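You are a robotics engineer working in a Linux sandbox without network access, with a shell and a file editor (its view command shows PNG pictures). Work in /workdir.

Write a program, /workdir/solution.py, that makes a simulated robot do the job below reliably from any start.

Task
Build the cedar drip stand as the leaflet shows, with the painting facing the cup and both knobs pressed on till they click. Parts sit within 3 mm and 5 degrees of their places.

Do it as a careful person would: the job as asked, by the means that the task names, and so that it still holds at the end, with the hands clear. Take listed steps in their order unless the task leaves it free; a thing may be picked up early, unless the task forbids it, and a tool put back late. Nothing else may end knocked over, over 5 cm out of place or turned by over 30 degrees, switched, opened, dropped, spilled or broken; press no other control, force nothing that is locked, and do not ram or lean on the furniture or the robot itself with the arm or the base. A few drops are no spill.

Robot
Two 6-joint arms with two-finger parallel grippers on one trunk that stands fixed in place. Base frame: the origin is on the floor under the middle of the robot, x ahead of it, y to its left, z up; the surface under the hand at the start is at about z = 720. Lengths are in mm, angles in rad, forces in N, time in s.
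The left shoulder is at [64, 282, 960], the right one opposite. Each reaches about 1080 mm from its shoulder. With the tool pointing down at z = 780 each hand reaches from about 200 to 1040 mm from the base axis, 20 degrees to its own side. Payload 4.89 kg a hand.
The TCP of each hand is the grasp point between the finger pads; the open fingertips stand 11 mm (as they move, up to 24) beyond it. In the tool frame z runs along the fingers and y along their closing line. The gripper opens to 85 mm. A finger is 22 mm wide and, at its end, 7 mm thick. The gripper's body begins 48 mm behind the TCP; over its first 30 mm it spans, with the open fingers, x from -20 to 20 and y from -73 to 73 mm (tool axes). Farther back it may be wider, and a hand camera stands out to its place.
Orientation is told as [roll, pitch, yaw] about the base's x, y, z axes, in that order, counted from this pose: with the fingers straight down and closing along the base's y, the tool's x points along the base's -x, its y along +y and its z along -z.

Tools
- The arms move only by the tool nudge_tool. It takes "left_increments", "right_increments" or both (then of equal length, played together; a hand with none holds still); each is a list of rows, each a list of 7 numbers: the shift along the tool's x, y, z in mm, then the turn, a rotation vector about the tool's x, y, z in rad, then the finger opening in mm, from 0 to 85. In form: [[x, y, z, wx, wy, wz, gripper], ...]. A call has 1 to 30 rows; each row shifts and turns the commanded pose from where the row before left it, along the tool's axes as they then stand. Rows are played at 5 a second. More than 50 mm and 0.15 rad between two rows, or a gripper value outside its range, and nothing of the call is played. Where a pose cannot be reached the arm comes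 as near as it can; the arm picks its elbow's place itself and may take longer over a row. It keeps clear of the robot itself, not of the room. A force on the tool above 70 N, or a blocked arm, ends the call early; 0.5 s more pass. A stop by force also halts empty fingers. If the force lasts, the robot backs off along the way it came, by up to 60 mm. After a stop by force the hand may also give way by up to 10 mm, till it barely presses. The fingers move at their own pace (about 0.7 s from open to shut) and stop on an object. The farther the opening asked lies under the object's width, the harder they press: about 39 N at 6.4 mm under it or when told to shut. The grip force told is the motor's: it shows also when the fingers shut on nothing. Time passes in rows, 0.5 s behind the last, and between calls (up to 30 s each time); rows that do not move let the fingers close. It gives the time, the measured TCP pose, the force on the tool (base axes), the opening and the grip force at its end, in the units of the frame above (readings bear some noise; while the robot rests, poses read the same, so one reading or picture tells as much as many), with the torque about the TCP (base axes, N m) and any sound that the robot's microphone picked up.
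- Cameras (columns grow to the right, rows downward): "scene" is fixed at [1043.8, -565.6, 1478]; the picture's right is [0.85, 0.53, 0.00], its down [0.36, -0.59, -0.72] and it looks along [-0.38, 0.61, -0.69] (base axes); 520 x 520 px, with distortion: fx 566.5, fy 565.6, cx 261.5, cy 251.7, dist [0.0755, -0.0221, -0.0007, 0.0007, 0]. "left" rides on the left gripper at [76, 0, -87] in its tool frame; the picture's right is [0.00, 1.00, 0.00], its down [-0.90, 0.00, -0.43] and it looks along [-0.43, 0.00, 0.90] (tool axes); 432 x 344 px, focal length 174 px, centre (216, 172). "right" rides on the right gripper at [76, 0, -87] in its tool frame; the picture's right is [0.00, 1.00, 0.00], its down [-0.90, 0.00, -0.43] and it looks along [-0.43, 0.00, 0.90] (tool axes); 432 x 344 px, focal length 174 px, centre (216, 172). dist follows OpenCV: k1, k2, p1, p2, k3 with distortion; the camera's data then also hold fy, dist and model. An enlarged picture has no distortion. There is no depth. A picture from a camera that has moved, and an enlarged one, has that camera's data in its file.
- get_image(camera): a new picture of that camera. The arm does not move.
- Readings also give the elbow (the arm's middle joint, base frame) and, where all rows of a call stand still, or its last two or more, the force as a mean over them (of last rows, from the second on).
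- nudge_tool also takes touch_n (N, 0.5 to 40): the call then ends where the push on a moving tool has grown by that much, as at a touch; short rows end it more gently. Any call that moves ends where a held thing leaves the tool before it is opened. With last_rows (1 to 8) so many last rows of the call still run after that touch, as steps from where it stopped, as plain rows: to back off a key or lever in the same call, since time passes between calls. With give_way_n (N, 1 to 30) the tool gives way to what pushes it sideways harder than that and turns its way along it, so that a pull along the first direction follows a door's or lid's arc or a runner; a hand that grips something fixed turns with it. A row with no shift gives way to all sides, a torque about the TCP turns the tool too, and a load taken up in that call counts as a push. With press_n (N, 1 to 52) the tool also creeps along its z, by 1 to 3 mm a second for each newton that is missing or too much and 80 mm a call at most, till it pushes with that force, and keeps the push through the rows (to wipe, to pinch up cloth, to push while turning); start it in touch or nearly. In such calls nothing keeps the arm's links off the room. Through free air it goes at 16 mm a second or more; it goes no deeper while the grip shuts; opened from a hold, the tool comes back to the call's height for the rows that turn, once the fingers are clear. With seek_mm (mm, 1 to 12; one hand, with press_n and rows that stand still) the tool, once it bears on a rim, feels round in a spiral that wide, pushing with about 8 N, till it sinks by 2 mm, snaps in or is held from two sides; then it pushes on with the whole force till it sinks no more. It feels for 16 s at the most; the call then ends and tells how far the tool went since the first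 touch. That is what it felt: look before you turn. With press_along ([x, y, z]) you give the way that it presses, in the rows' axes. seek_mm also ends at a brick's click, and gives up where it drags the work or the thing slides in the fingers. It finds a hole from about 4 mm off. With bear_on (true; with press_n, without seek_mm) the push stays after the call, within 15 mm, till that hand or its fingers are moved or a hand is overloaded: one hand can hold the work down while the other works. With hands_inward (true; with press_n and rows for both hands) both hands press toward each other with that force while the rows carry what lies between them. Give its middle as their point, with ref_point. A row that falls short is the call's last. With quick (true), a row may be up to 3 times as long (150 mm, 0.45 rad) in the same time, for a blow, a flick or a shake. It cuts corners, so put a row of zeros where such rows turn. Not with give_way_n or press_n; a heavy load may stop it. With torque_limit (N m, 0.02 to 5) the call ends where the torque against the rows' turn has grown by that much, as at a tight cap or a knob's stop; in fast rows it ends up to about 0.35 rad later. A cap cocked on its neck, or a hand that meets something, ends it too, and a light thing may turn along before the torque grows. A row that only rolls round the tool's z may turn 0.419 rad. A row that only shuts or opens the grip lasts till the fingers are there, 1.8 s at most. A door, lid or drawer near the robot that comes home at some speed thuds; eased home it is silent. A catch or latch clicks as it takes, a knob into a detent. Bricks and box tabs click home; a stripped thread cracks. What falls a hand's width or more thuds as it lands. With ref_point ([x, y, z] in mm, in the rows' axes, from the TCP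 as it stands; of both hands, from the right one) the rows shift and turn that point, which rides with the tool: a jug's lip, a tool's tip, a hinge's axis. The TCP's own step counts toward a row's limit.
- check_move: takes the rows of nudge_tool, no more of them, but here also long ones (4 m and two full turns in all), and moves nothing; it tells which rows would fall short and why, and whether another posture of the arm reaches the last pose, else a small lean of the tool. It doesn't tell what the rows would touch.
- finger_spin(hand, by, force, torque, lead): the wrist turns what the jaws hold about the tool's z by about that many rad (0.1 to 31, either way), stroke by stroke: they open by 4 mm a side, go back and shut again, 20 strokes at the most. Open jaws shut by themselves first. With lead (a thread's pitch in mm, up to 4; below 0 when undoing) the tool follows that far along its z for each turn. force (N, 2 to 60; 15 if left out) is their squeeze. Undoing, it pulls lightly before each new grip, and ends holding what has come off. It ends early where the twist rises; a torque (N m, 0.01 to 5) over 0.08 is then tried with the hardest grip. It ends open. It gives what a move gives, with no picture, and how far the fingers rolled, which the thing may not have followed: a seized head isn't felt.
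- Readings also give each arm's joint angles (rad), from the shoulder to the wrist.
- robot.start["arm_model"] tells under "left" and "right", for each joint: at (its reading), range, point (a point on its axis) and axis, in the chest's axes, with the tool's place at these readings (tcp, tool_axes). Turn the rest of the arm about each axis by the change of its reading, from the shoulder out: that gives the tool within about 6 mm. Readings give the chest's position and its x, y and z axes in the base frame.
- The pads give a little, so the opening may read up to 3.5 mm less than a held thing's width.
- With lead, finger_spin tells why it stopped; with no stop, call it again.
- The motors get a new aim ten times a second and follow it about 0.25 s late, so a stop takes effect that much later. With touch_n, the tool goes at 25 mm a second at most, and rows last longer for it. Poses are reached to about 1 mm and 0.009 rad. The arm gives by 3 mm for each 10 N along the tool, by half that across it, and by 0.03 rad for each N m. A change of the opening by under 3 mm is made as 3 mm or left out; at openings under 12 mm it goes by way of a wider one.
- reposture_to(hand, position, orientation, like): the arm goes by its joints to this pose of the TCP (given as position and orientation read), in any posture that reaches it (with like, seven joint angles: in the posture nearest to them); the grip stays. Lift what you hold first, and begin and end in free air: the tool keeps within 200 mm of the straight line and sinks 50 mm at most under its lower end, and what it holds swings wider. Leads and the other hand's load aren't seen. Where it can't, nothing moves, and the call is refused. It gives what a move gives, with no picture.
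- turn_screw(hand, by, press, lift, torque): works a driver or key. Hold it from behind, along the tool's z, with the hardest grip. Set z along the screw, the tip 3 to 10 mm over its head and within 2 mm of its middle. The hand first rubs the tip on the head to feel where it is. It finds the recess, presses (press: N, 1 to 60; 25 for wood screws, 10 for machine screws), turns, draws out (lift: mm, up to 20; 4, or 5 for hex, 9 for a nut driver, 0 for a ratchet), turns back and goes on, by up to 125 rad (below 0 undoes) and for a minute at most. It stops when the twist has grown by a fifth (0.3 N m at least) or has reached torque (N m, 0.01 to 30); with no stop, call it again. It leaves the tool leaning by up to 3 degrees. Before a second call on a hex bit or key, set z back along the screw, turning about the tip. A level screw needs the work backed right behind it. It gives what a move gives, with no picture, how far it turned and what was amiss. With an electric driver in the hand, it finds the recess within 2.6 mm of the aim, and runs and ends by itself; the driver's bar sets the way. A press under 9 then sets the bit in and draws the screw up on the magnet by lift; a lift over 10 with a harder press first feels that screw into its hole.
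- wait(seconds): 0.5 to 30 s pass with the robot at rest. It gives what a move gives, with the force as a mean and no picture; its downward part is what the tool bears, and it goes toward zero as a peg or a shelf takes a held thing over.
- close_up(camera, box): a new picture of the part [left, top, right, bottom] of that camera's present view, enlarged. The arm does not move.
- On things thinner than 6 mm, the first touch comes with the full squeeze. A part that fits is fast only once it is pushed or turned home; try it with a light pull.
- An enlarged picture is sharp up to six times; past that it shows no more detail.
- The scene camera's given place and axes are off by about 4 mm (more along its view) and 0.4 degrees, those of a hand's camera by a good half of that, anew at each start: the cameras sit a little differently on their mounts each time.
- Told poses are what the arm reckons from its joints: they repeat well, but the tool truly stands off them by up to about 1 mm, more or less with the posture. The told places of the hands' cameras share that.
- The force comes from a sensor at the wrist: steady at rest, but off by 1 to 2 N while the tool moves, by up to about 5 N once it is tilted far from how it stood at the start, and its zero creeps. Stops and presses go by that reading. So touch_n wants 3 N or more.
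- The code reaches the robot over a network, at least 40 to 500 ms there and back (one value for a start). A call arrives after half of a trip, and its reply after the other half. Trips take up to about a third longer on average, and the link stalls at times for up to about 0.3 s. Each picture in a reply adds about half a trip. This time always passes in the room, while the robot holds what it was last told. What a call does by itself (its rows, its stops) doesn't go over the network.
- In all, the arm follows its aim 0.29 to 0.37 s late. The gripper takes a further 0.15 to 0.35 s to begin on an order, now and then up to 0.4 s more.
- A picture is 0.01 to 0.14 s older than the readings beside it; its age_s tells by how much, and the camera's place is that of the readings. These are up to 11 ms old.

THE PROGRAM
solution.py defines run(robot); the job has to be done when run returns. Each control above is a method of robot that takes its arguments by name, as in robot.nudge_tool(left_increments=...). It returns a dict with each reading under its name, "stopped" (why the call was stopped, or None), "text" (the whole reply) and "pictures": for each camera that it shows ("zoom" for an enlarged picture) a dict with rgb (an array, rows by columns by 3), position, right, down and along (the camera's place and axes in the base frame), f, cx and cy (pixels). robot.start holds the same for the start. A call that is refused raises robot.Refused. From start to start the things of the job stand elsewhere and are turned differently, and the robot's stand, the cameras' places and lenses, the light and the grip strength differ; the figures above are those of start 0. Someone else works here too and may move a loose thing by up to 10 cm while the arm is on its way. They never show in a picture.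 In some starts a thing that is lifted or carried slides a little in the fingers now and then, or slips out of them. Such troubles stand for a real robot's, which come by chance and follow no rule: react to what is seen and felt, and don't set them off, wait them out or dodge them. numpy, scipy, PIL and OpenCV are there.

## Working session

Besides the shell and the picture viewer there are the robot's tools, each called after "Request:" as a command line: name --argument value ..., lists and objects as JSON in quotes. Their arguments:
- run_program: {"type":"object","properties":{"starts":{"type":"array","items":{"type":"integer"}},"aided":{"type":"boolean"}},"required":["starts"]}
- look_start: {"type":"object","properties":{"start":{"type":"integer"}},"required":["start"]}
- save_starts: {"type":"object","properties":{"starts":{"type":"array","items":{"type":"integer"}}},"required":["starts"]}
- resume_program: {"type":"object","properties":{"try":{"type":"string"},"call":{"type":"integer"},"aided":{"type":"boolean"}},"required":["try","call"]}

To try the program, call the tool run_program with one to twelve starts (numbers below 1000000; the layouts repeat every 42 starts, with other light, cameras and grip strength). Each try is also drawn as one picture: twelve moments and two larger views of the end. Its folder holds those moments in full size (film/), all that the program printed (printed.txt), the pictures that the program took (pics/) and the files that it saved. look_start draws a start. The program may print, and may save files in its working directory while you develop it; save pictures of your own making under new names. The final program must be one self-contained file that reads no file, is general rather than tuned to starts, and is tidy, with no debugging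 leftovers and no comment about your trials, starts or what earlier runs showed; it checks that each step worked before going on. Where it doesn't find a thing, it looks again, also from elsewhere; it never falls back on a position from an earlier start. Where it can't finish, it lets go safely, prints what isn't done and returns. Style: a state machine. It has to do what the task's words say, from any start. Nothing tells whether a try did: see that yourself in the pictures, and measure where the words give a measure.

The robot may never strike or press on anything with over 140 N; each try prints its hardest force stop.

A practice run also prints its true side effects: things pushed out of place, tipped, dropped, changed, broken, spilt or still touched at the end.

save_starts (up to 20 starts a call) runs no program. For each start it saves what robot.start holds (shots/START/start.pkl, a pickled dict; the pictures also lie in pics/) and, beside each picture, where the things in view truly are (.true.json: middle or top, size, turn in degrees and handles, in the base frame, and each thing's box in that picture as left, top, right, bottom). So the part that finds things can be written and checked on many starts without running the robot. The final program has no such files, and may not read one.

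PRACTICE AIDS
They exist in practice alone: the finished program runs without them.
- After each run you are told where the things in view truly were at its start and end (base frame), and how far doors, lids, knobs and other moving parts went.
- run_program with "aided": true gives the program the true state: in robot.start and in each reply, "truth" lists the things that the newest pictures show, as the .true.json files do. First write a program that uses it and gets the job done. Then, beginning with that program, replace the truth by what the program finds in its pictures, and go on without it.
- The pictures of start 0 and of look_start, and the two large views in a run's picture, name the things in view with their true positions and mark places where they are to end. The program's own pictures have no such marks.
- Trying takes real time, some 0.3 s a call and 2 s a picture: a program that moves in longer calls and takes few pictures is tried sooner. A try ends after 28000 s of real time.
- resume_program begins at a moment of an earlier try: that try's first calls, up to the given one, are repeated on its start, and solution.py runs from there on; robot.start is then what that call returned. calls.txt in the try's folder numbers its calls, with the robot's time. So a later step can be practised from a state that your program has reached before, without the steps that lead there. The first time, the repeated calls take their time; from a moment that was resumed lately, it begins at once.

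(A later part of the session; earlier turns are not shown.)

```bash
cd /workdir; cat src/80_builder.py
```

```text
# ---------------------------------------------------------------- the job

MOST_SETBACKS, MOST_GRASPS = 8, 8
PROBES = [np.zeros(3)] * 2 + [about(EZ, 144 * k) @ EX * 2.2 for k in range(5)]
LEAN = 22.0
PAD_BALLS = np.array([(0, y, z, 11.0) for y in (-30, -15, 0, 15, 30) for z in (-3, 13)])


class Builder:
    """The state machine. Each state is a method that returns the next state, or None at the end.

    part    the part at hand
    plan    how it is being moved; `seat` is the plan's goal in the stand's frame
    hold    its pose in the tool's frame, while it is held; `source` is where it was taken from
    given   the plan and the hold of the arm that holds the part out, while the other one takes it
    trick   the scoop or the slide by which the panel is got at where it lies flat
    escape  a pose to which the working hand can retreat in a straight line, while it is among things
    """

    def __init__(self, robot):
        readings = dict(robot.start)
        self.troubles = Setback, robot.Refused
        self.bench = Bench([Arm(robot, name, readings) for name in HANDS])
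        self.lookout = Lookout(self.bench)
        self.part = self.plan = self.seat = self.hold = self.source = self.given = self.escape = self.trick = None
        self.setbacks = self.misses = self.probes = self.inspections = 0

    def run(self):
        state = self.start
        while state:
            try:
                state = state()
            except self.troubles as trouble:
                print(f"setback with the {self.part.name if self.part else 'bench'}: {trouble}")
                self.setbacks += 1
                state = self.recover if self.setbacks <= MOST_SETBACKS else self.give_up

    # ---- helpers

    @property
    def arm(self):
        return self.plan.arm

    @property
    def due(self):
        return next((part for part in self.bench.parts if not part.done), None)

    @property
    def goal(self):
        return self.bench.base.T @ self.seat if self.plan.mating else self.plan.goal

    @property
    def standoff(self):
        """The height from which the held part comes down to its goal."""
        if self.plan.mating:
            return self.part.kind.entry + STANDOFF
        return 0.0 if self.plan.aloft else self.bench.lift(self.part, self.goal)

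    @property
    def short(self):
        """How far the held part is above its goal."""
        return (self.arm.T @ self.hold)[2, 3] - self.goal[2, 3]

    @property
    def lowest(self):
        """The height of the held part's lowest corner."""
        return apply(self.arm.T @ self.hold, self.part.kind.corners)[:, 2].min()

    @property
    def clicked(self):
        """Whether a click was heard since the part was taken."""
        return any(arm.heard_click for arm in self.bench.arms)

    def adopt(self, plan):
        self.plan = plan
        self.seat = inv(self.bench.base.T) @ plan.goal if plan.mating else None

    def tool_goal(self, height=0.0):
        """The tool's pose that brings the held part this far above its goal."""
        return raised(self.goal @ inv(self.hold), height)

    def present_pick(self):
        grasp = self.plan.grasp
        return [(self.arm, Grasp(inv(self.hold), grasp.width, 0.0, (grasp.opening - grasp.width) / 2), 0.0)]

    def way_on(self):
        """A plan for the part as it is held now, or None."""
        bench, part = self.bench, self.part
        part.T, picks = self.arm.T @ self.hold, self.present_pick()
        return (part is self.due and bench.plan(part, picks, bench.seats(part), True)) or bench.indirect(part, picks)

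    def begin(self, plan):
        """Make ready to put a hand on the part."""
        bench = self.bench
        self.adopt(plan)
        self.lookout.fresh, self.misses = False, 0
        for arm in bench.arms:
            arm.heard_click = False
        if not bench.giver:
            bench.park(bench.other(plan.arm))
            self.source = self.part.T

    def check_hold(self):
        if not self.arm.grips:
            raise Setback("it has slipped out of the fingers")

    def glide(self, T, touch=5.0, step=2.5):
        """Go straight to T slowly; tells whether something was touched on the way."""
        return bool(self.arm.play([T], step=step, touch_n=touch)["stopped"])

    def way_ahead(self):
        """The room that the working arm needs to set its part down and back off."""
        arm, P = self.arm, self.tool_goal()
        poses = [raised(P, h) for h in np.linspace(0, self.standoff, 3)] + [backed(P, APPROACH)]
        joints = [arm.kinematics.joints(T, 0.0) for T in poses]
        return sum((arm.solids_at(q, self.plan.grasp.opening) for q in joints if q is not None), Solids()).grown(15.0)

    def fit_in_fingers(self, views, spread):
        """Fit the held part, which may have slid between the pads and turned about the line through them."""
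        kind, grip = self.part.kind, inv(self.hold)
        axes, spin, down = grip[:3, :3], kind.freedom[:, None], unit(-self.arm.T[2, :3] * (1, 0, 1) + 1e-6)
        subject = self.bench.subject(self.part)

        def slid(drops, angles):
            holds = [pose(about(EY, angle), down * drop) @ self.hold for drop in drops for angle in angles]
            starts = [self.arm.T @ hold for hold in holds if kind.shape.solids.placed(hold).room(PAD_BALLS) < 4]
            return subject.fit(views, axes * (9, 4, 9) * spread, spin * axes * (3, 9, 5) * spread, grip[:3, 3], starts)

        found = subject.fit(views, 3.0, spin * axes * 2.0, grip[:3, 3]).unless(slid([0], vec(0, -12, 12) * spread))
        if found.share < 0.65:
            found = found.unless(slid((0, 15, 30, 45), (0, -15, 15, -32, 32)))
        if kind is KINDS["panel"] and len(views) > 1:
            turned = [found.T @ twin for twin in kind.twins[2::2]]
            found = found.unless(subject.fit(views, 3.0, 2.0, kind.middle, turned))
        return found

    def glance_at_hold(self, spread=0.6):
        """See by the hand's own camera how the part lies in the fingers."""
        part, arm = self.part, self.arm
        part.T = arm.T @ self.hold
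        view = self.lookout.picture(arm, Sight(apply(part.T, part.kind.corners), 20.0, [self.bench.subject(part)]))
        found = self.fit_in_fingers([view], spread)
        if found.good:
            self.hold = inv(arm.T) @ found.T

    def measure_hold(self, rough):
        """See the held part and the stand in the same pictures, and so where the one is to the other."""
        bench, part, arm, kind = self.bench, self.part, self.arm, self.part.kind
        part.T = arm.T @ self.hold
        points = np.vstack([apply(part.T, kind.corners if rough else kind.joint),
                            apply(raised(self.goal, kind.entry - 12), kind.joint)])
        sight = Sight(points, 18.0 if rough else 12.0, [bench.subject(part), bench.stand()])
        views = self.lookout.two_views(sight, [bench.other(arm)], 35.0, self.way_ahead())
        views = self.lookout.anchor(views, sight.centre, 6.0 if rough else 2.0)
        self.check_hold()
        if not views:
            raise Setback("the stand is not where it was")
        if self.lookout.strike_off(views, 1.5):
            raise Setback(f"the {self.due.name} has left its place")
        found = self.fit_in_fingers(views, 1.0)
        if not rough:
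            fine = bench.subject(part).fit(views, 2.0, kind.freedom, kind.joint.mean(0))
            found = fine.unless(found) if fine.good else found
        if not found.good:
            raise Setback("it is not made out in the fingers")
        self.hold, part.T = inv(arm.T) @ found.T, found.T

    def misfit(self, part, views, proud=0.0):
        """How far a part is off its seat in these views, in tolerances, and its fit."""
        kind, part.T = part.kind, self.bench.base.T @ part.seat
        angles = 3, 3, 0.01 if kind.round else 3
        found = self.bench.subject(part).fit(views, (4, 4, 4 + proud / 2), angles, kind.middle)
        sunk = raised(found.T, -np.clip(found.T[2, 3] - part.T[2, 3], 0, proud))
        distance, degrees = gap(*(T @ pose(p=kind.middle) for T in (sunk, part.T)))
        return max(distance / 2.5, degrees / (8.0 if proud else 4.0)), found

    def sits(self, part, proud=0.0):
        """Whether the part is seen in its seat, or up to `proud` above; in doubt it is looked at from elsewhere."""
        bench = self.bench
        for attempt in range(3):
            part.T = bench.base.T @ part.seat
            sight = Sight(apply(part.T, part.kind.corners), 16.0, [bench.subject(part), bench.stand(part)])
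            views = self.lookout.two_views(sight, [bench.other(self.arm), self.arm], 40.0, anew=attempt > 0)
            views = self.lookout.anchor(views, sight.centre, 5.0, part)
            offset, found = self.misfit(part, views, proud)
            if found.good:
                part.T = found.T
                if offset < 1:
                    self.lookout.strike_off(views, 1.5)
                    return True
            self.lookout.vary()
        return False

    # ---- states

    def start(self):
        """Look over the table and choose where the stand is to be built."""
        bench, lookout = self.bench, self.lookout
        for arm in bench.arms:
            arm.play([raised(arm.aim, max(1070 - arm.aim[2, 3], 0))], FULL_OPEN)
        lookout.survey(bench.arms)
        if not lookout.find_fixtures():
            raise Setback("the trays are not found")
        lookout.place_parts(bench.parts)
        for part in bench.small_parts():
            any(lookout.examine(part, guess) for guess in lookout.guesses(part))
        bench.choose_site()
        return self.next_step

    def next_step(self):
        self.part = self.bench.in_the_way() or self.due
        return self.locate if self.part else self.inspect

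    def locate(self):
        """Find the part: where it was last seen, else wherever new wide pictures suggest."""
        part, lookout = self.part, self.lookout
        if part.T is not None and lookout.examine(part, part.T):
            return self.choose_way
        if not lookout.fresh:
            lookout.survey(self.bench.arms)
        if any(lookout.examine(part, guess) for guess in lookout.guesses(part, thorough=True)):
            return self.choose_way
        raise Setback("it is not found")

    def choose_way(self):
        """Straight to its seat, else by a stop on the way; a part that is not due is only put aside."""
        bench, part, seen, self.trick = self.bench, self.part, self.part.T, None
        if part.grasped > part.excused and bench.nearly_seated(part):
            part.excused = part.grasped
            return self.press if part.kind is KINDS["knob"] else self.check
        if part.grasped >= MOST_GRASPS:
            return self.give_up
        plan = (part is self.due and bench.direct_or_twin(part)) or bench.indirect(part)
        if plan:
            self.adopt(plan)
            return self.grasp if part.T is seen else self.locate
        if part.kind is KINDS["panel"]:
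            self.trick = best_scoop(bench, part)
            if self.trick:
                return self.scoop
            self.trick = best_slide(bench, part)
            if self.trick:
                return self.slide
        if part is self.due:
            hindrance = bench.hindrance(part)
            if hindrance:
                self.part = hindrance
                return self.locate
            plan = bench.grazing(part)
            if plan:
                self.adopt(plan)
                return self.grasp
        raise Setback("no grasp is found for it")

    def grasp(self):
        bench, part, arm, grasp = self.bench, self.part, self.arm, self.plan.grasp
        G = part.T @ grasp.start
        self.begin(self.plan)
        bench.go(arm, backed(G, APPROACH), grasp.opening)
        subject = bench.subject(part)
        view = self.lookout.picture(arm, Sight(apply(part.T, part.kind.corners), 12.0, [subject]))
        found = subject.fit([view], 2.0, 1.0, part.kind.middle)
        self.escape = arm.aim
        if found.count > 40 and (not found.good or gap(found.T @ grasp.start, G)[0] > 4):
            raise Setback("it is no longer where it was")
        part.grasped += 1
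        if part is bench.base:
            if not self.glide(raised(G, -8), 3.0) or abs(arm.T[2, 3] - G[2, 3] + 4) > 3:
                raise Setback("the fingers do not meet its top face")
            arm.play([raised(arm.aim, arm.T[2, 3] + 3.5 - arm.aim[2, 3])])
        elif self.glide(G, step=4.0) and gap(arm.T, G)[0] > 3:
            raise Setback("the fingers meet something on their way to it")
        arm.set_fingers(grasp.width - 9)
        if abs(arm.opening - grasp.width + 1) > 4:
            raise Setback("the fingers do not shut on it as they should")
        self.hold = inv(grasp.T)
        return self.lift

    def slide(self):
        """Slide the flat panel under the fingertips till it juts over an edge."""
        bench, part, (arm, poses, end) = self.bench, self.part, self.trick
        self.begin(Plan(arm, Grasp(SAME, 0.0, 0.0, 10.0), end, 0.0, False))
        bench.go(arm, raised(poses[0], APPROACH), self.plan.grasp.opening)
        part.grasped, self.escape = part.grasped + 1, arm.aim
        if not self.glide(raised(poses[0], -6), 3.0) or gap(arm.T, poses[0])[0] > 4:
            raise Setback("the fingers do not meet its face")
        for a, b in zip(poses, poses[1:]):
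            arm.play([shifted(arm.aim, (b - a)[:3, 3])], step=4.0, press_n=5.0)
        arm.play([raised(arm.aim, APPROACH)], step=12.0)
        part.T, self.escape = end, None
        return self.locate

    def scoop(self):
        """Get a pad under the flat panel's edge and shut the fingers on it."""
        bench, part, (arm, scoop) = self.bench, self.part, self.trick
        start, end = scoop.entry
        self.begin(Plan(arm, scoop.grasp, part.T, 0.0, False, final=False))
        bench.go(arm, raised(start, APPROACH), scoop.opening)
        part.grasped, self.escape = part.grasped + 1, arm.aim
        above = self.glide(start, 3.0) * (arm.T[2, 3] - start[2, 3] + 0.4)
        if above > 3:
            raise Setback("the fingertip does not get under it")
        arm.play([raised(start, above), raised(end, above)], step=2.0, touch_n=8.0)
        arm.set_fingers(0.0)
        self.hold = inv(scoop.grasp.T)
        self.source = raised(arm.aim @ self.hold, scoop.swing)
        arm.play([raised(arm.aim, scoop.swing)], step=3.0, touch_n=15.0)
        return self.lift

    def lift(self):
        """Take the part up from where it lies, or let the hand that held it out go."""
        bench, giver = self.bench, self.bench.giver
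        if giver:
            self.escape, self.given = None, None
            giver.set_fingers(giver.opening + 16)
            giver.play([backed(giver.aim, APPROACH)], step=12.0)
            bench.giver = None
            bench.park(giver)
        else:
            self.escape = raised(self.arm.aim, bench.lift(self.part, self.source))
            self.arm.play([self.escape], step=12.0)
        self.check_hold()
        lowest = self.lowest
        self.glance_at_hold(1.5 if self.trick else 0.6)
        if not giver and self.lowest < lowest - 5:
            self.arm.play([raised(self.arm.aim, lowest - self.lowest)], step=12.0)
        if self.trick:
            self.part.T = self.arm.T @ self.hold
            self.adopt(bench.indirect(self.part, self.present_pick()) or self.way_on() or self.way_back())
        return self.carry

    def carry(self):
        bench, part, arm = self.bench, self.part, self.arm
        part.T, self.escape, self.probes = None, None, 0
        bench.go(arm, self.tool_goal(self.standoff), None, moved_balls(self.hold, part.kind.balls), part is bench.base)
        self.check_hold()
        self.escape = arm.aim
        return self.align if self.plan.mating else self.hold_out if self.plan.aloft else self.set_down

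    def hold_out(self):
        """Let the other hand look at the part in this one's fingers, and choose how to take it over."""
        bench, part = self.bench, self.part
        bench.giver, self.given, self.escape = self.arm, (self.plan, self.hold), None
        self.glance_at_hold()
        if not self.lookout.examine(part, self.arm.T @ self.hold):
            raise Setback("it is not made out in the fingers")
        self.check_hold()
        self.given = self.plan, inv(self.arm.T) @ part.T
        plan = bench.direct(part, part.T) or bench.indirect(part)
        if not plan or part.grasped >= MOST_GRASPS:
            raise Setback("the other hand cannot take it over")
        self.adopt(plan)
        self.hold = self.trick = None
        return self.grasp

    def set_down(self):
        self.glance_at_hold()
        if self.part.kind is KINDS["panel"]:
            slide = self.hold @ self.plan.grasp.T
            self.hold = pose(turn(turn_of(slide[:3, :3]) * EY), slide[:3, 3] * (1, 0, 1)) @ inv(self.plan.grasp.T)
        for probe in PROBES[1:]:
            self.glide(shifted(self.tool_goal(self.standoff), probe / 2), step=6.0)
            self.glide(shifted(self.tool_goal(-6), probe / 2), 4.0)
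            self.check_hold()
            if self.short < 6:
                return self.release
        raise Setback("something is in the way where it is to be set down")

    def align(self):
        """Bring the held part true over its seat, by sight."""
        bench, part = self.bench, self.part
        self.measure_hold(rough=True)
        if max(gap(inv(self.hold), self.plan.grasp.T)) > 5:
            goals = [self.goal @ at(0, 0, 0, spin) for spin in sorted(part.kind.spins, key=lambda a: abs(wrap(a)))]
            plan = bench.plan(part, self.present_pick(), goals, True, 0.0)
            if plan:
                plan.final = self.plan.final
            self.adopt(plan or self.way_on() or self.way_back())
            return self.carry
        self.arm.play([self.tool_goal(self.standoff)], step=20.0)
        self.escape = self.arm.aim
        if self.glide(self.tool_goal(part.kind.entry + 8), step=4.0):
            self.check_hold()
            raise Setback("it meets something above its seat")
        self.measure_hold(rough=False)
        return self.insert

    def lean_in(self, aside):
        """Lead the panel into the grooves, leaning till its lower edge finds them; tells whether that worked."""
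        bench, arm = self.bench, self.arm

        def leaning(side, share, across, height):
            edge = pose(about(EX, -side * share * LEAN), vec(0, side * across, POST_LENGTH + height) + aside)
            return self.goal @ edge @ at(0, -3 * side, 0) @ inv(self.hold)

        bench.park(bench.other(arm))
        around = bench.obstacles(arm, [self.part])
        side = min((1, -1), key=lambda s: arm.ease([leaning(s, k, 1.2, 5) for k in (0.5, 1)], arm.opening, around))
        arm.play([leaning(side, share, 1.2, 5) for share in np.linspace(0, 1, 5)])
        arm.reach(leaning(side, 1, 1.2, 2))
        self.glide(leaning(side, 1, 1.2, -5), 3.0, 1.0)
        depth = apply(inv(self.goal) @ arm.T @ self.hold, (0, 3 * side, 0))[2] - POST_LENGTH
        righting = [leaning(side, 1 - t, 4.5 + 0.9 * t, depth + 0.6 - 2.5 * t) for t in np.linspace(0, 1, 12)]
        if arm.play(righting, step=4.0, touch_n=5.0)["stopped"]:
            return False
        self.glide(leaning(side, 0, 5, -10), step=2.0)
        return self.short < POST_LENGTH - 7 and not self.glide(leaning(side, 0, 3, -30), step=3.0)

    def insert(self):
        """Lower the part into its seat; where it stands on the rim, lift it, look again and try beside."""
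        arm, kind = self.arm, self.part.kind
        inside = kind.entry - 2.0
        home = 4.0 if kind is KINDS["knob"] else min(inside, 1.8)
        if kind is not KINDS["panel"]:
            arm.reach(shifted(self.tool_goal(kind.entry + 2), PROBES[self.probes]))
        lined_up = kind is not KINDS["panel"] or self.lean_in(PROBES[self.probes] * 0.6)
        for touch in (6.0, 10.0, 15.0) if lined_up else ():
            self.check_hold()
            self.glide(raised(arm.aim, arm.T[2, 3] - arm.aim[2, 3] - self.short - 5), touch)
            if not home < self.short < inside:
                break
        self.check_hold()
        if self.short < min(inside, max(6.0, kind.entry / 6)):
            return self.release
        self.probes += 1
        if self.probes == len(PROBES):
            raise Setback("it does not go into its seat")
        arm.play([raised(arm.aim, kind.entry + 8 - self.short), self.tool_goal(kind.entry + 8)], step=6.0)
        self.measure_hold(rough=False)
        return self.insert

    def release(self):
        arm, part = self.arm, self.part
        part.T, self.hold, self.escape = arm.T @ self.hold, None, backed(arm.aim, APPROACH)
        arm.set_fingers(self.plan.grasp.opening)
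        arm.play([self.escape], step=12.0)
        self.escape = None
        if not self.plan.final:
            return self.next_step
        return self.press if part.kind is KINDS["knob"] else self.check

    def press(self):
        """Push the knob down with the shut fingertips, harder and harder, till it clicks."""
        bench, part = self.bench, self.part
        if not self.sits(part, proud=7.0):
            raise Setback("it is not on its pin")
        ball, options = apply(part.T, (0, 0, KNOB_HEIGHT - BALL_RADIUS)), []
        obstacles = {arm: bench.obstacles(arm, [part], parked=True) for arm in bench.arms}
        for arm, tilt, azimuth, roll in itertools.product(
                bench.arms, (0, 10, 20, 30), range(0, 360, 45), range(0, 360, 90)):
            R = frame(*slanted(azimuth, tilt)) @ about(EZ, roll)
            T = pose(R, ball - R[:, 2] * (BALL_RADIUS + fingertip(0)))
            cost = tilt / 15 + arm.ease([raised(T, 30), raised(T, -12)], 0.0, obstacles[arm])
            if cost < np.inf:
                options.append((cost + 0.03 * abs(arm.kinematics.joints(T) - arm.joints).max(), arm, T))
        if not options:
            raise Setback("no hand can press it")
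        _, arm, T = min(options, key=lambda option: option[0])
        self.plan.arm = arm
        bench.park(bench.other(arm))
        bench.go(arm, raised(T, 30), 0.0)
        self.escape = arm.aim
        if not self.glide(raised(T, -8), 4.0):
            raise Setback("the fingertips do not meet it")
        for force in (20.0, 35.0, 52.0, 52.0):
            arm.play([arm.aim] * 10, press_n=force, press_along=[*map(float, arm.aim[:3, :3].T @ -EZ)])
            if self.clicked:
                break
        arm.play([self.escape], step=12.0)
        self.escape = None
        return self.check

    def check(self):
        """See whether the part sits where it should."""
        bench, part = self.bench, self.part
        if part is bench.base:
            if not self.lookout.examine(part, part.T):
                raise Setback("it is lost from sight")
            distance, degrees = gap(part.T, bench.site)
            if distance < 8 and degrees < 4 and tilt_of(part.T) < 1.5:
                part.T, part.done = at(*part.T[:2, 3], TABLE + BASE_HEIGHT, yaw_of(part.T)), True
        elif not self.sits(part):
            raise Setback("it does not sit in its place")
        elif part.kind is KINDS["knob"] and not self.clicked and (inv(bench.base.T @ part.seat) @ part.T)[2, 3] > 1.1:
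            raise Setback("it has not clicked")
        else:
            part.done = True
        if part.done:
            self.setbacks = 0
        return self.next_step

    def inspect(self):
        """Look the finished stand over once more."""
        bench = self.bench
        loose = [part for part in bench.parts if part.kind.colour != "cedar"]
        front = apply(bench.base.T, corners((-70, 70), (-90, 30), (0, 200)))
        sight = Sight(front, 10.0, [bench.subject(part) for part in loose])
        views = self.lookout.anchor(self.lookout.two_views(sight, bench.arms, 30.0), sight.centre, 6.0)
        if not views:
            raise Setback("the stand is not where it was")
        self.lookout.strike_off(views, 1.5)
        for part in loose:
            offset, found = self.misfit(part, views)
            part.done = (found.good and offset < 1) or self.sits(part)
        self.inspections += 1
        if self.due:
            return self.next_step if self.inspections < 3 else self.give_up
        return self.finish

    def finish(self):
        for arm in self.bench.arms:
            self.bench.park(arm)
        print("the drip stand is built")
        return None

    def retreat(self):
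        """Take the working hand out from among the things, with its part if it still has it."""
        if self.escape is not None:
            if self.hold is None and self.arm.opening < self.plan.grasp.opening - 3:
                self.arm.set_fingers(max(self.arm.opening + 12, self.plan.grasp.opening))
            self.arm.play([self.escape], step=8.0)
            self.escape = None
        if self.given:
            (self.plan, self.hold), self.given = self.given, None
            self.bench.park(self.bench.other(self.arm))
        self.bench.giver = None
        if self.hold is not None:
            self.hold, self.part.T = (self.hold, self.arm.T @ self.hold) if self.arm.grips else (None, None)

    def way_back(self):
        return Plan(self.arm, self.plan.grasp, self.source, 0.0, False, final=False)

    def recover(self):
        """Get clear and take stock. A part that is still held is tried once more, then set down."""
        bench, lookout = self.bench, self.lookout
        self.retreat()
        lookout.vary()
        if bench.site is None:
            return self.start
        lookout.survey(bench.arms if self.hold is None else [bench.other(self.arm)])
        if bench.base.done:
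            lookout.find_stand()
            lookout.strike_off(lookout.overview, 3.0)
        if self.hold is None:
            lookout.place_parts([part for part in bench.parts if not part.done and part is not self.part])
            return self.next_step
        lookout.fresh = False
        self.misses += 1
        if self.plan.final and self.due is not self.part:
            lookout.place_parts([self.due])
            self.misses += 2
        if self.misses > 2:
            self.adopt(bench.indirect(self.part, self.present_pick()) or self.way_back())
        elif self.plan.aloft:
            self.adopt(self.way_on() or self.way_back())
        return self.carry

    def give_up(self):
        """Set down what is held, take the hands away and tell what is left to do."""
        with contextlib.suppress(*self.troubles):
            self.retreat()
            if self.hold is not None:
                self.adopt(self.way_back())
                with contextlib.suppress(*self.troubles):
                    self.carry()
                self.glide(raised(self.arm.aim, TABLE - self.arm.aim[2, 3]), 4.0)
                self.release()
        for arm in self.bench.arms:
            with contextlib.suppress(*self.troubles):
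                self.bench.park(arm)
        print("not done:", ", ".join(part.name for part in self.bench.parts if not part.done) or "the last look")
        return None


def run(robot):
    Builder(robot).run()
```

```bash
cd /workdir; cat src/60_bench.py
```

```text
# ---------------------------------------------------------------- planning

APPROACH, STANDOFF = 55.0, 35.0
SHOULDER = np.eye(6)[1]


class Route:
    """The search for a free way of an arm, with its load, from where it is to a set of joints."""

    ROW = vec(0.05, 0.05, 0.06, 0.11, 0.11, 0.12)

    def __init__(self, arm, end, obstacles, load):
        self.arm, self.start, self.end = arm, arm.joints, end
        self.around = max(arm.opening, arm.grip), obstacles, load
        self.ends = [(arm.kinematics.chain(q)[0][:3, 3], arm.room(q, *self.around)) for q in (self.start, end)]

    def clear(self, q, margin):
        """Whether the arm keeps the margin here; near a tight end of the way it needs less."""
        point = self.arm.kinematics.chain(q)[0][:3, 3]
        needed = min(margin, *(room - 1.5 + 0.15 * np.linalg.norm(point - end) for end, room in self.ends))
        return point[0] > 300 and self.arm.room(q, *self.around) > needed

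    def leg(self, a, b, density=1):
        return np.linspace(a, b, density * (int((abs(b - a) / self.ROW).max()) + 1) + 1)[1:]

    def free(self, a, b, margin):
        return all(self.clear(q, margin) for q in RANDOM.permutation(self.leg(a, b, 2)))

    def rows(self, stations):
        """The joints row by row, with a halt at each corner."""
        return [q for a, b in zip(stations, stations[1:]) for q in (*self.leg(a, b), b)][:-1]

    def first_free(self, ways, margins):
        for margin, vias in itertools.product(margins, ways):
            stations = [self.start, *vias, self.end]
            legs = zip(stations, stations[1:])
            if all(q is not None for q in vias) and all(self.free(a, b, margin) for a, b in legs):
                return self.rows(stations)
        return None

    def low(self):
        """Close over the table, if need be by a place where there is room to turn; or None."""
        kinematics, ways = self.arm.kinematics, [[]]
        first, last = (kinematics.chain(q)[0] for q in (self.start, self.end))
        for height, out, aside in itertools.product((0, 10, 25, 45), (0, 25, 50, 80, 120), (0, -30, 30)):
            middle = last[:3, 3] + (out, aside, height)
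            turning = [pose(T[:3, :3], middle) for T in (first, last)]
            ways.append([kinematics.joints(T) for T in (raised(first, height), *turning, raised(last, height))])
        return self.first_free(ways, (4.0,))

    def plain(self):
        """Straight there, or with the arm lifted on the way; None where neither is free."""
        lifts = [(a, b) for lift in (0.02, 0.06, 0.13, 0.23, 0.36, 0.5)
                 for a, b in ((lift, lift / 8), (lift / 8, lift), (lift, lift))]
        arches = [[self.start + a * SHOULDER, self.end + b * SHOULDER] for a, b in lifts]
        return self.first_free([[]] + arches, (30, 14))

    def winding(self, margin=10.0):
        """The shortest free way through stations that are strewn at random, or None."""
        kinematics, nodes = self.arm.kinematics, [self.start, self.end]
        for share, spread in zip(RANDOM.uniform(-0.5, 1.5, 300).clip(0, 1), RANDOM.uniform(0.3, 4.0, 300)):
            detour = spread * (RANDOM.normal(size=6) * self.ROW + 0.1 * SHOULDER)
            q = self.start + share * (self.end - self.start) + detour
            if kinematics.joints(kinematics.chain(q)[0]) is not None and self.clear(q, margin):
                nodes.append(q)
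        lengths, known = np.linalg.norm((np.array(nodes)[:, None] - nodes) / self.ROW, axis=2) ** 1.15 + 4, set()
        for _ in range(500):
            before, way = csgraph.dijkstra(lengths, indices=1, return_predecessors=True)[1], [0]
            while way[-1] != 1 and before[way[-1]] >= 0:
                way.append(before[way[-1]])
            for a, b in sorted(set(zip(way, way[1:])) - known):
                if not self.free(nodes[a], nodes[b], margin):
                    lengths[a, b] = lengths[b, a] = 0
                    break
                known.add((a, b))
            else:
                return self.rows([nodes[i] for i in way]) or None
        return None


class Plan:
    """Which arm takes a part, by which grasp, and the pose in which it sets the part down.

    `mating` tells that the goal is in the stand, `final` that the part stays there,
    `aloft` that the part is not set down but held out there to the other hand.
    """

    def __init__(self, arm, grasp, goal, cost, mating, final=True, aloft=False):
        self.arm, self.grasp, self.goal, self.cost = arm, grasp, goal, cost
        self.mating, self.final, self.aloft = mating, final, aloft


class Bench:
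    """What stands on the table, and how the arms can get about among it.

    `giver` is the arm that holds a part out to the other one, if any does.
    """

    def __init__(self, arms):
        self.arms, self.giver = arms, None
        self.parts = leaflet_steps()
        self.base = self.parts[0]
        self.fixtures, self.bounds = Solids(), Solids.box((150, 1500), (-1200, 1200), (TABLE - 100, TABLE))
        self.middle, self.table, self.trays, self.bare_wood, self.site = None, None, [], None, None

    def furnish(self, trays, wood):
        """Put in the table as far as `wood` shows it, the trays, and their rails, slot and holder, and the leaflet."""
        right, left = self.trays = sorted(trays, key=lambda T: T[1, 3])
        self.middle = raised(blend(right, left, 0.5), -TRAY_HEIGHT)
        x, y, _ = apply(inv(self.middle), np.insert(CELLS, 2, TABLE, 1)).T
        edge = -510 - 60 * np.mean(wood.ravel()[(abs(x) < 150) & (abs(y + 540) < 30)] > 0.5)
        self.table = Solids.box((-365, 415), (edge, 560), (-40, 0), self.middle)
        self.fixtures = (TRAY.solids.placed(right) + TRAY.solids.placed(left)
                         + Solids.box((-47, -37), (-107, 7), (0, 8), right)
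                         + Solids.box((62, 72), (-107, 7), (0, 8), right)
                         + Solids.box((-101, -19), (61, 79), (0, 10), right)
                         + Solids.box((10, 130), (-60, -52), (0, 12), left)
                         + Solids.box((10, 130), (52, 60), (0, 12), left)
                         + Solids.box((-136, -44), (-111, -19), (0, HOLDER_HEIGHT), left)
                         + LEAFLET.solids.placed(self.middle @ at(-155, 0, 0)))
        self.bounds += Solids.box((-400, 700), (560, 1200), (0, 200), self.middle)
        self.bounds += Solids.box((-100, 700), (620, 1200), (0, 390), self.middle)

    @property
    def stand_pose(self):
        return self.base.T if self.base.done else self.site

    def other(self, arm):
        return self.arms[1 - self.arms.index(arm)]

    def things(self, without=()):
        return sum((p.solids() for p in self.parts if p.T is not None and p not in without), self.fixtures)

    def obstacles(self, arm, without=(), parked=False, ground=None, graze=0.0):
        """All that the arm has to keep clear of; things on the table may be grazed by so much."""
        other = self.other(arm)
        theirs = other.solids_at(other.park, FULL_OPEN) if parked else other.solids()
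        if other is self.giver and not parked:
            return self.beside(other, other.joints, other.opening + 16, without)
        return (ground or self.bounds) + self.things(without).grown(-graze) + theirs.grown(25.0)

    def beside(self, giver, q, opening, without):
        """The obstacles for an arm that works close to the other one, which is at these joints."""
        links = giver.kinematics.link_solids(q).grown(10.0)
        return self.bounds + self.things(without) + giver.solids_at(q, opening).grown(3.0) + links

    def subject(self, part):
        return Subject(part.kind.shape, part.T, self.things([part]))

    def stand(self, without=None):
        """The cedar pieces that are built in so far, as one subject in the base's frame."""
        shape = Shape("cedar", 4.0)
        pieces = [p for p in self.parts if p.done and p.kind.colour == "cedar" and p is not without]
        for part in pieces:
            shape.join(part.kind.shape, part.seat)
        return Subject(shape, self.base.T, self.things(pieces))

    def move_stand(self, T):
        for part in self.parts:
            if part.done:
                part.T = T @ part.seat

    def twins(self, part):
        return [p for p in self.parts if p.kind is part.kind and p is not part and not p.done]

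    def seats(self, part):
        if part is self.base:
            return [self.site]
        return [self.stand_pose @ part.seat @ at(0, 0, 0, spin) for spin in part.kind.spins]

    def possible(self, part, T, slack):
        """Whether the part can be at T: in a place that is made for it, or not sunk into what stands firm."""
        homes = [self.trays[tray] @ store for tray, store in part.kind.stores]
        homes += [self.base.T @ p.seat for p in self.parts if p.kind is part.kind and self.base.done]
        firm = self.bounds + self.things([p for p in self.parts if p is part or not p.done])
        sunk = firm.distances(apply(T, part.kind.balls[:, :3])).min(0) < -slack
        return sunk.mean() < 0.25 or any(gap(T, home)[0] < 15 for home in homes)

    def nearly_seated(self, part):
        """Whether the part has come to lie in its seat, as far as a first look can tell."""
        distance, degrees = min((gap(part.T, seat) for seat in self.seats(part)), key=sum)
        return distance < 7 and degrees < 12 and self.base.done

    def lift(self, part, T):
        """How far a part has to go straight up from T; more where it sticks in the stand."""
        seats = [self.base.T @ p.seat for p in self.parts[1:] if p.kind is part.kind and self.base.done]
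        inside = [S[2, 3] - T[2, 3] + part.kind.entry + 25 for S in seats if np.hypot(*(S - T)[:2, 3]) < 15]
        return max([part.kind.lift] + inside)

    def taking(self, part, arm, grasp, T, obstacles, lift):
        """The cost of coming up to the part at T, shutting the fingers on it and lifting it."""
        G = T @ grasp.start
        cost = arm.ease([G, backed(G, APPROACH / 2), backed(G, APPROACH)], grasp.opening, obstacles)
        if cost == np.inf or part.kind.shape.solids.room(moved_balls(grasp.T, arm.balls_at(grasp.width)[1])) < -3.2:
            return np.inf
        return max(cost, arm.ease([G, raised(G, lift / 2), raised(G, lift)], grasp.width, obstacles))

    def picks(self, part, T, graze=0.0):
        """The (arm, grasp, cost) by which the part can be taken from T, the better grasps first."""
        arms = [(arm, self.obstacles(arm, [part], not self.giver, graze=graze))
                for arm in self.arms if arm is not self.giver]
        lift = 0.0 if self.giver else self.lift(part, T)
        for grasp, (arm, around) in itertools.product(part.kind.grasps, arms):
            cost = self.taking(part, arm, grasp, T, around, lift)
            if cost < np.inf:
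                yield arm, grasp, grasp.cost + cost

    def placing(self, arm, grasp, P, height, obstacles):
        """The cost of coming down to the tool pose P from this height, letting go and backing off."""
        cost = arm.ease([P, backed(P, APPROACH / 2), backed(P, APPROACH)], grasp.opening, obstacles)
        if cost < np.inf:
            way_down = [raised(P, h) for h in np.linspace(height, 0, 2 + int(height / 30))]
            cost = max(cost, arm.ease(way_down, grasp.width, obstacles))
        return cost + max(P[2, 2] + 0.6, 0)

    def plan(self, part, picks, goals, mating, enough=0.3):
        """The cheapest way found to bring the part to one of the goals, or None.

        The base has to stay level close over the table, so a leaning hand only shifts it.
        """
        height = part.kind.entry + STANDOFF if mating else part.kind.lift
        obstacles = {arm: self.obstacles(arm, [part], parked=True) for arm in self.arms}
        best, known = Plan(None, None, None, np.inf, mating), {}
        for arm, grasp, cost in picks:
            if grasp.cost + enough > best.cost:
                break
            for goal in goals:
                if part is self.base and grasp.cost and abs(wrap(yaw_of(goal) - yaw_of(part.T))) > 10:
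                    continue
                P = goal @ grasp.T
                key = arm, (np.round(P * (50, 50, 50, 1)) + 0.0).tobytes()
                if key not in known:
                    known[key] = self.placing(arm, grasp, P, height, obstacles[arm])
                if cost + known[key] < best.cost:
                    best = Plan(arm, grasp, goal, cost + known[key], mating)
        return best if best.arm else None

    def direct(self, part, T, enough=0.3):
        """A plan that takes the part from T straight to its seat."""
        return self.plan(part, self.picks(part, T), self.seats(part), part is not self.base, enough)

    def direct_or_twin(self, part, enough=0.3):
        """A direct plan, if need be after the part has changed roles with one of its kind."""
        def swap(twin):
            if part.kind.round:
                part.seat, twin.seat = twin.seat, part.seat
            else:
                part.T, twin.T = twin.T, part.T

        plan = self.direct(part, part.T, enough)
        for twin in self.twins(part):
            if not plan and twin.T is not None and not self.giver:
                swap(twin)
                plan = self.direct(part, part.T, enough)
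                if not plan:
                    swap(twin)
        return plan

    def small_parts(self):
        return [part for part in self.parts if part.kind.round and part.T is not None and not part.done]

    def stand_space(self):
        return Solids.box((-85, 85), (-70, 70), (-20, 200), self.stand_pose)

    @contextlib.contextmanager
    def imagining(self):
        """What is noted about the parts within this block is forgotten after it."""
        saved = [(part.T, part.done) for part in self.parts]
        try:
            yield
        finally:
            for part, (T, done) in zip(self.parts, saved):
                part.T, part.done = T, done

    def cut_off(self, part):
        """Whether the stand, as it will be at this part's turn, would make it much harder to take."""
        now = min((cost for _, _, cost in self.picks(part, part.T)), default=np.inf)
        with self.imagining():
            for earlier in itertools.takewhile(lambda other: other.kind is not part.kind, self.parts):
                earlier.T, earlier.done = self.site @ earlier.seat, True
            return not any(cost < now + 2.5 for _, _, cost in self.picks(part, part.T))

    def in_the_way(self):
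        """A small part that has to be put aside before the stand is begun: on its site, or cut off by it."""
        for part in [] if self.base.done else self.small_parts():
            if self.stand_space().distances(apply(part.T, part.kind.middle[None])).min() < 70:
                return part
            if not part.grasped and self.cut_off(part) and self.indirect(part):
                return part
        return None

    def hindrance(self, part):
        """A small part without which this one could be built in."""
        for other in self.small_parts():
            if other is not part and gap(other.T, part.T)[0] < 250:
                T, other.T = other.T, None
                plan = self.direct(part, part.T, 0.6) or self.indirect(part)
                other.T = T
                if plan:
                    return other
        return None

    def free_spots(self, part):
        """Bare places on the table and the trays, away from the stand, the roomiest first."""
        flat = GRID[::6, ::6].reshape(-1, 2)
        level = np.where(self.bare_wood[::6, ::6].ravel() > 0.8, TABLE, np.nan)
        for tray in self.trays:
            edge = (abs(apply(inv(tray), np.insert(flat, 2, 0, 1))[:, :2]) - (155, 120)).max(1)
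            level = np.where(edge < -45, TABLE + TRAY_HEIGHT, np.where(edge < 45, np.nan, level))
        spots = np.column_stack([flat, level])[np.isfinite(level)]
        away = (self.things([part]) + self.bounds + self.stand_space().grown(30)).distances(spots + EZ * 45)
        away = np.where(abs(away - 45) < 0.5, np.inf, away).min(0)
        reach = np.min([np.hypot(*(spots - arm.kinematics.foot)[:, :2].T) for arm in self.arms], 0)
        inland = (self.table.halves - abs(self.table.local(spots)[0]) - (90, 130, 0))[:, :2].min(1)
        way, chosen = np.hypot(*(spots - part.T[:3, 3])[:, :2].T), []
        worth = np.minimum(away, 130) + 0.6 * np.minimum(inland, 130) - 0.3 * abs(reach - 620) - 0.1 * way
        for i in np.argsort(-worth):
            if away[i] > 50 and inland[i] > 0 and all(np.linalg.norm(spots[i] - spot) > 80 for spot in chosen):
                chosen.append(spots[i])
        return chosen[:14]

    def stops(self, part, on_table=True):
        """Where the part can be set down to be taken anew, as (alike poses, mating)."""
        kind, around = part.kind, self.things([part])

        def roomy(poses):
            return (T for T in poses if around.room(moved_balls(raised(T, 3), kind.balls)) > 2)

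        if part is self.base:
            for T in roomy(pose(about(EZ, yaw_of(part.T)), self.site[:3, 3] + EX * out) for out in (30, 50, 10)):
                yield [T], False
        elif kind is KINDS["post"]:
            for twin in self.twins(part):
                yield self.seats(twin), True
        spots = self.free_spots(part) if on_table and kind is not KINDS["panel"] else []
        for spot, rest in itertools.product(spots, kind.rests):
            centred = shifted(rest, -apply(rest, kind.middle) * (1, 1, 0))
            poses = [at(*spot, yaw) @ centred for yaw in range(0, 360, 15)]
            if kind.round and tilt_of(rest) < 1:
                yield poses, False
            else:
                for T in roomy(poses[::2]):
                    yield [T @ at(0, 0, 0, spin) for spin in kind.spins], False

    def stopover(self, part, picks, on_table=True):
        """The first leg of a way by which the part is set down and taken anew, or None."""
        giver, self.giver, found = self.giver, None, None
        for goals, mating in self.stops(part, on_table) if picks else []:
            first = self.plan(part, picks, goals, mating, 0.6)
            second = first and self.direct(part, part.kind.levelled(first.goal), 0.6)
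            if second:
                found = Plan(first.arm, first.grasp, first.goal, first.cost + second.cost + 1.0, mating, final=False)
                break
        self.giver = giver
        return found

    def offers(self, part, arm, grasp):
        """Poses in which the arm can hold the part out, each with the obstacles for the other arm."""
        around, load = self.obstacles(arm, [part], parked=True), moved_balls(inv(grasp.T), part.kind.balls)
        for tilt, azimuth, roll in itertools.product((55, 72, 35), (60, 85, 35), range(0, 360, 30)):
            R = frame(*slanted(180 + arm.kinematics.side * azimuth, tilt)) @ about(EZ, roll) @ grasp.T[:3, :3].T
            T = pose(R, apply(self.middle, (170, 0, 220)) - R @ part.kind.middle)
            P = T @ grasp.T
            if arm.ease([P, backed(P, APPROACH)], grasp.opening, around, load) < 0.3:
                yield T, self.beside(arm, arm.kinematics.joints(P), grasp.width + 16, [part])

    def handover(self, part, picks, finals, twice):
        """The first leg of a way by which the part goes to the other hand, or there and back, or None.

        `finals` holds for each arm the grasps with which it can build the part in.
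        """
        rounds = 3 if twice else 16
        for arm, grasp, cost in sorted(picks, key=lambda pick: pick[2] + RANDOM.random()):
            taker, hand = self.other(arm), arm.hand(grasp.width + 16).placed(grasp.T)
            untried = finals[taker] if not twice else RANDOM.permutation(part.kind.grasps)[:120] if finals[arm] else []
            untried = [g for g in untried if hand.room(moved_balls(g.T, np.vstack(taker.balls_at(g.opening)))) > 8]
            rounds -= bool(untried)
            for T, around in self.offers(part, arm, grasp) if untried and rounds >= 0 else []:
                for onward in [g for g in untried if self.taking(part, taker, g, T, around, 0.0) < 0.45]:
                    if not twice or self.handover(part, [(taker, onward, 0.0)], finals, False):
                        return Plan(arm, grasp, T, cost, False, final=False, aloft=True)
                    untried.remove(onward)
        return None

    def indirect(self, part, picks=None):
        """The first leg of a way by which the part comes into a grasp that it can be built in with, or None."""
        picks, seats = picks or list(self.picks(part, part.T)), self.seats(part)
        if part.kind.round or part is self.base:
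            return self.stopover(part, picks)
        finals = {arm: [g for g in part.kind.grasps if picks and self.plan(part, [(arm, g, 0.0)], seats, True)]
                  for arm in self.arms}
        return (self.stopover(part, picks, on_table=False) or self.handover(part, picks, finals, False)
                or self.stopover(part, picks) or self.handover(part, picks, finals, True))

    def grazing(self, part):
        """A plan for a part that lies so close to other things that the hand may have to brush them, or None."""
        for graze in (3.0, 6.0, 10.0):
            picks = list(self.picks(part, part.T, graze))
            plan = picks and (self.plan(part, picks, self.seats(part), part is not self.base)
                              or self.indirect(part, picks))
            if plan:
                return plan
        return None

    def sites(self):
        """Poses for the base between the trays, its front away from the right arm, the handiest first."""
        toward = self.middle[:3, 3] - self.arms[1].kinematics.foot
        handy = np.degrees(np.arctan2(toward[1], toward[0])) + 188 - yaw_of(self.middle)
        for swing, space in sorted(itertools.product(range(-40, 41, 8), (16, 44)), key=lambda o: abs(o[0]) + o[1] / 2):
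            yaw = handy + swing
            depth = 85 * abs(np.cos(rad(yaw))) + 70 * abs(np.sin(rad(yaw)))
            yield self.middle @ at(depth + space - 155, 0, BASE_HEIGHT, yaw)

    def rehearse(self, site, limit):
        """The cost of building the stand at this site, as far as it stays under the limit."""
        lining = moved_balls(site, self.base.kind.balls)
        total = sum(1.0 for part in self.small_parts() if part.solids().room(lining) < 55)
        with self.imagining():
            self.base.T, self.base.done = site, True
            for part in self.parts[1:]:
                if part.T is not None and part.kind is not KINDS["knob"] and total < limit:
                    plan = self.direct_or_twin(part, 0.6) or self.stopover(part, list(self.picks(part, part.T)), False)
                    total += plan.cost if plan else 3.0 if part.kind.round else 6.0
                part.T, part.done = site @ part.seat, True
        return total

    def choose_site(self):
        """Settle where the stand is built, and which post goes first and into which mortise."""
        first, second = (part for part in self.parts if part.kind is KINDS["post"])
        options = itertools.product(self.sites(), itertools.permutations((first.seat, second.seat)),
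                                    itertools.permutations((first.T, second.T)))
        best, chosen = np.inf, None
        for option in options:
            site, (first.seat, second.seat), (first.T, second.T) = option
            cost = self.rehearse(site, best)
            if cost < best:
                best, chosen = cost - 0.2, option
        self.site, (first.seat, second.seat), (first.T, second.T) = chosen

    def travel(self, arm, ends, load=NO_LOAD, low=False, keep_off=Solids()):
        """Bring an arm to the first of these sets of joints that has a free way; tells whether one has."""
        obstacles = self.obstacles(arm) + keep_off
        routes = [Route(arm, q, obstacles, load) for q in ends if q is not None]
        searches = [Route.low] * low + [Route.plain, Route.winding]
        joints = next(filter(None, (search(route) for search in searches for route in routes)), None)
        if joints is not None and abs(joints[-1] - arm.joints).max() > 0.004:
            stopped = arm.play([arm.kinematics.chain(q)[0] for q in joints], step=49.0, angle=0.145)["stopped"]
            if stopped:
                raise Setback(f"the {arm.name} arm was stopped on its way: {stopped}")
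        return joints is not None

    def go(self, arm, T, opening=None, *how):
        """Travel to a pose; the fingers are first set to the opening, where there is room for that."""
        if opening is not None and arm.room(arm.joints, opening, self.obstacles(arm)) < 5:
            self.park(arm)
        if opening is not None:
            arm.set_fingers(opening)
        if not self.travel(arm, [arm.kinematics.joints(T, 0.0)], *how):
            raise Setback(f"the {arm.name} arm finds no free way")
        if gap(arm.T, T)[0] > 8 and (arm.play([T], step=20.0)["stopped"] or gap(arm.T, T)[0] > 8):
            raise Setback(f"the {arm.name} arm falls short of its aim")

    def park(self, arm):
        """Take the arm out of the way, and the other one first if that is free and hinders it."""
        other = self.other(arm)
        if not self.travel(arm, [arm.park]):
            if other.grips or not self.travel(other, [other.park]) or not self.travel(arm, [arm.park]):
                raise Setback(f"the {arm.name} arm finds no free way")
```

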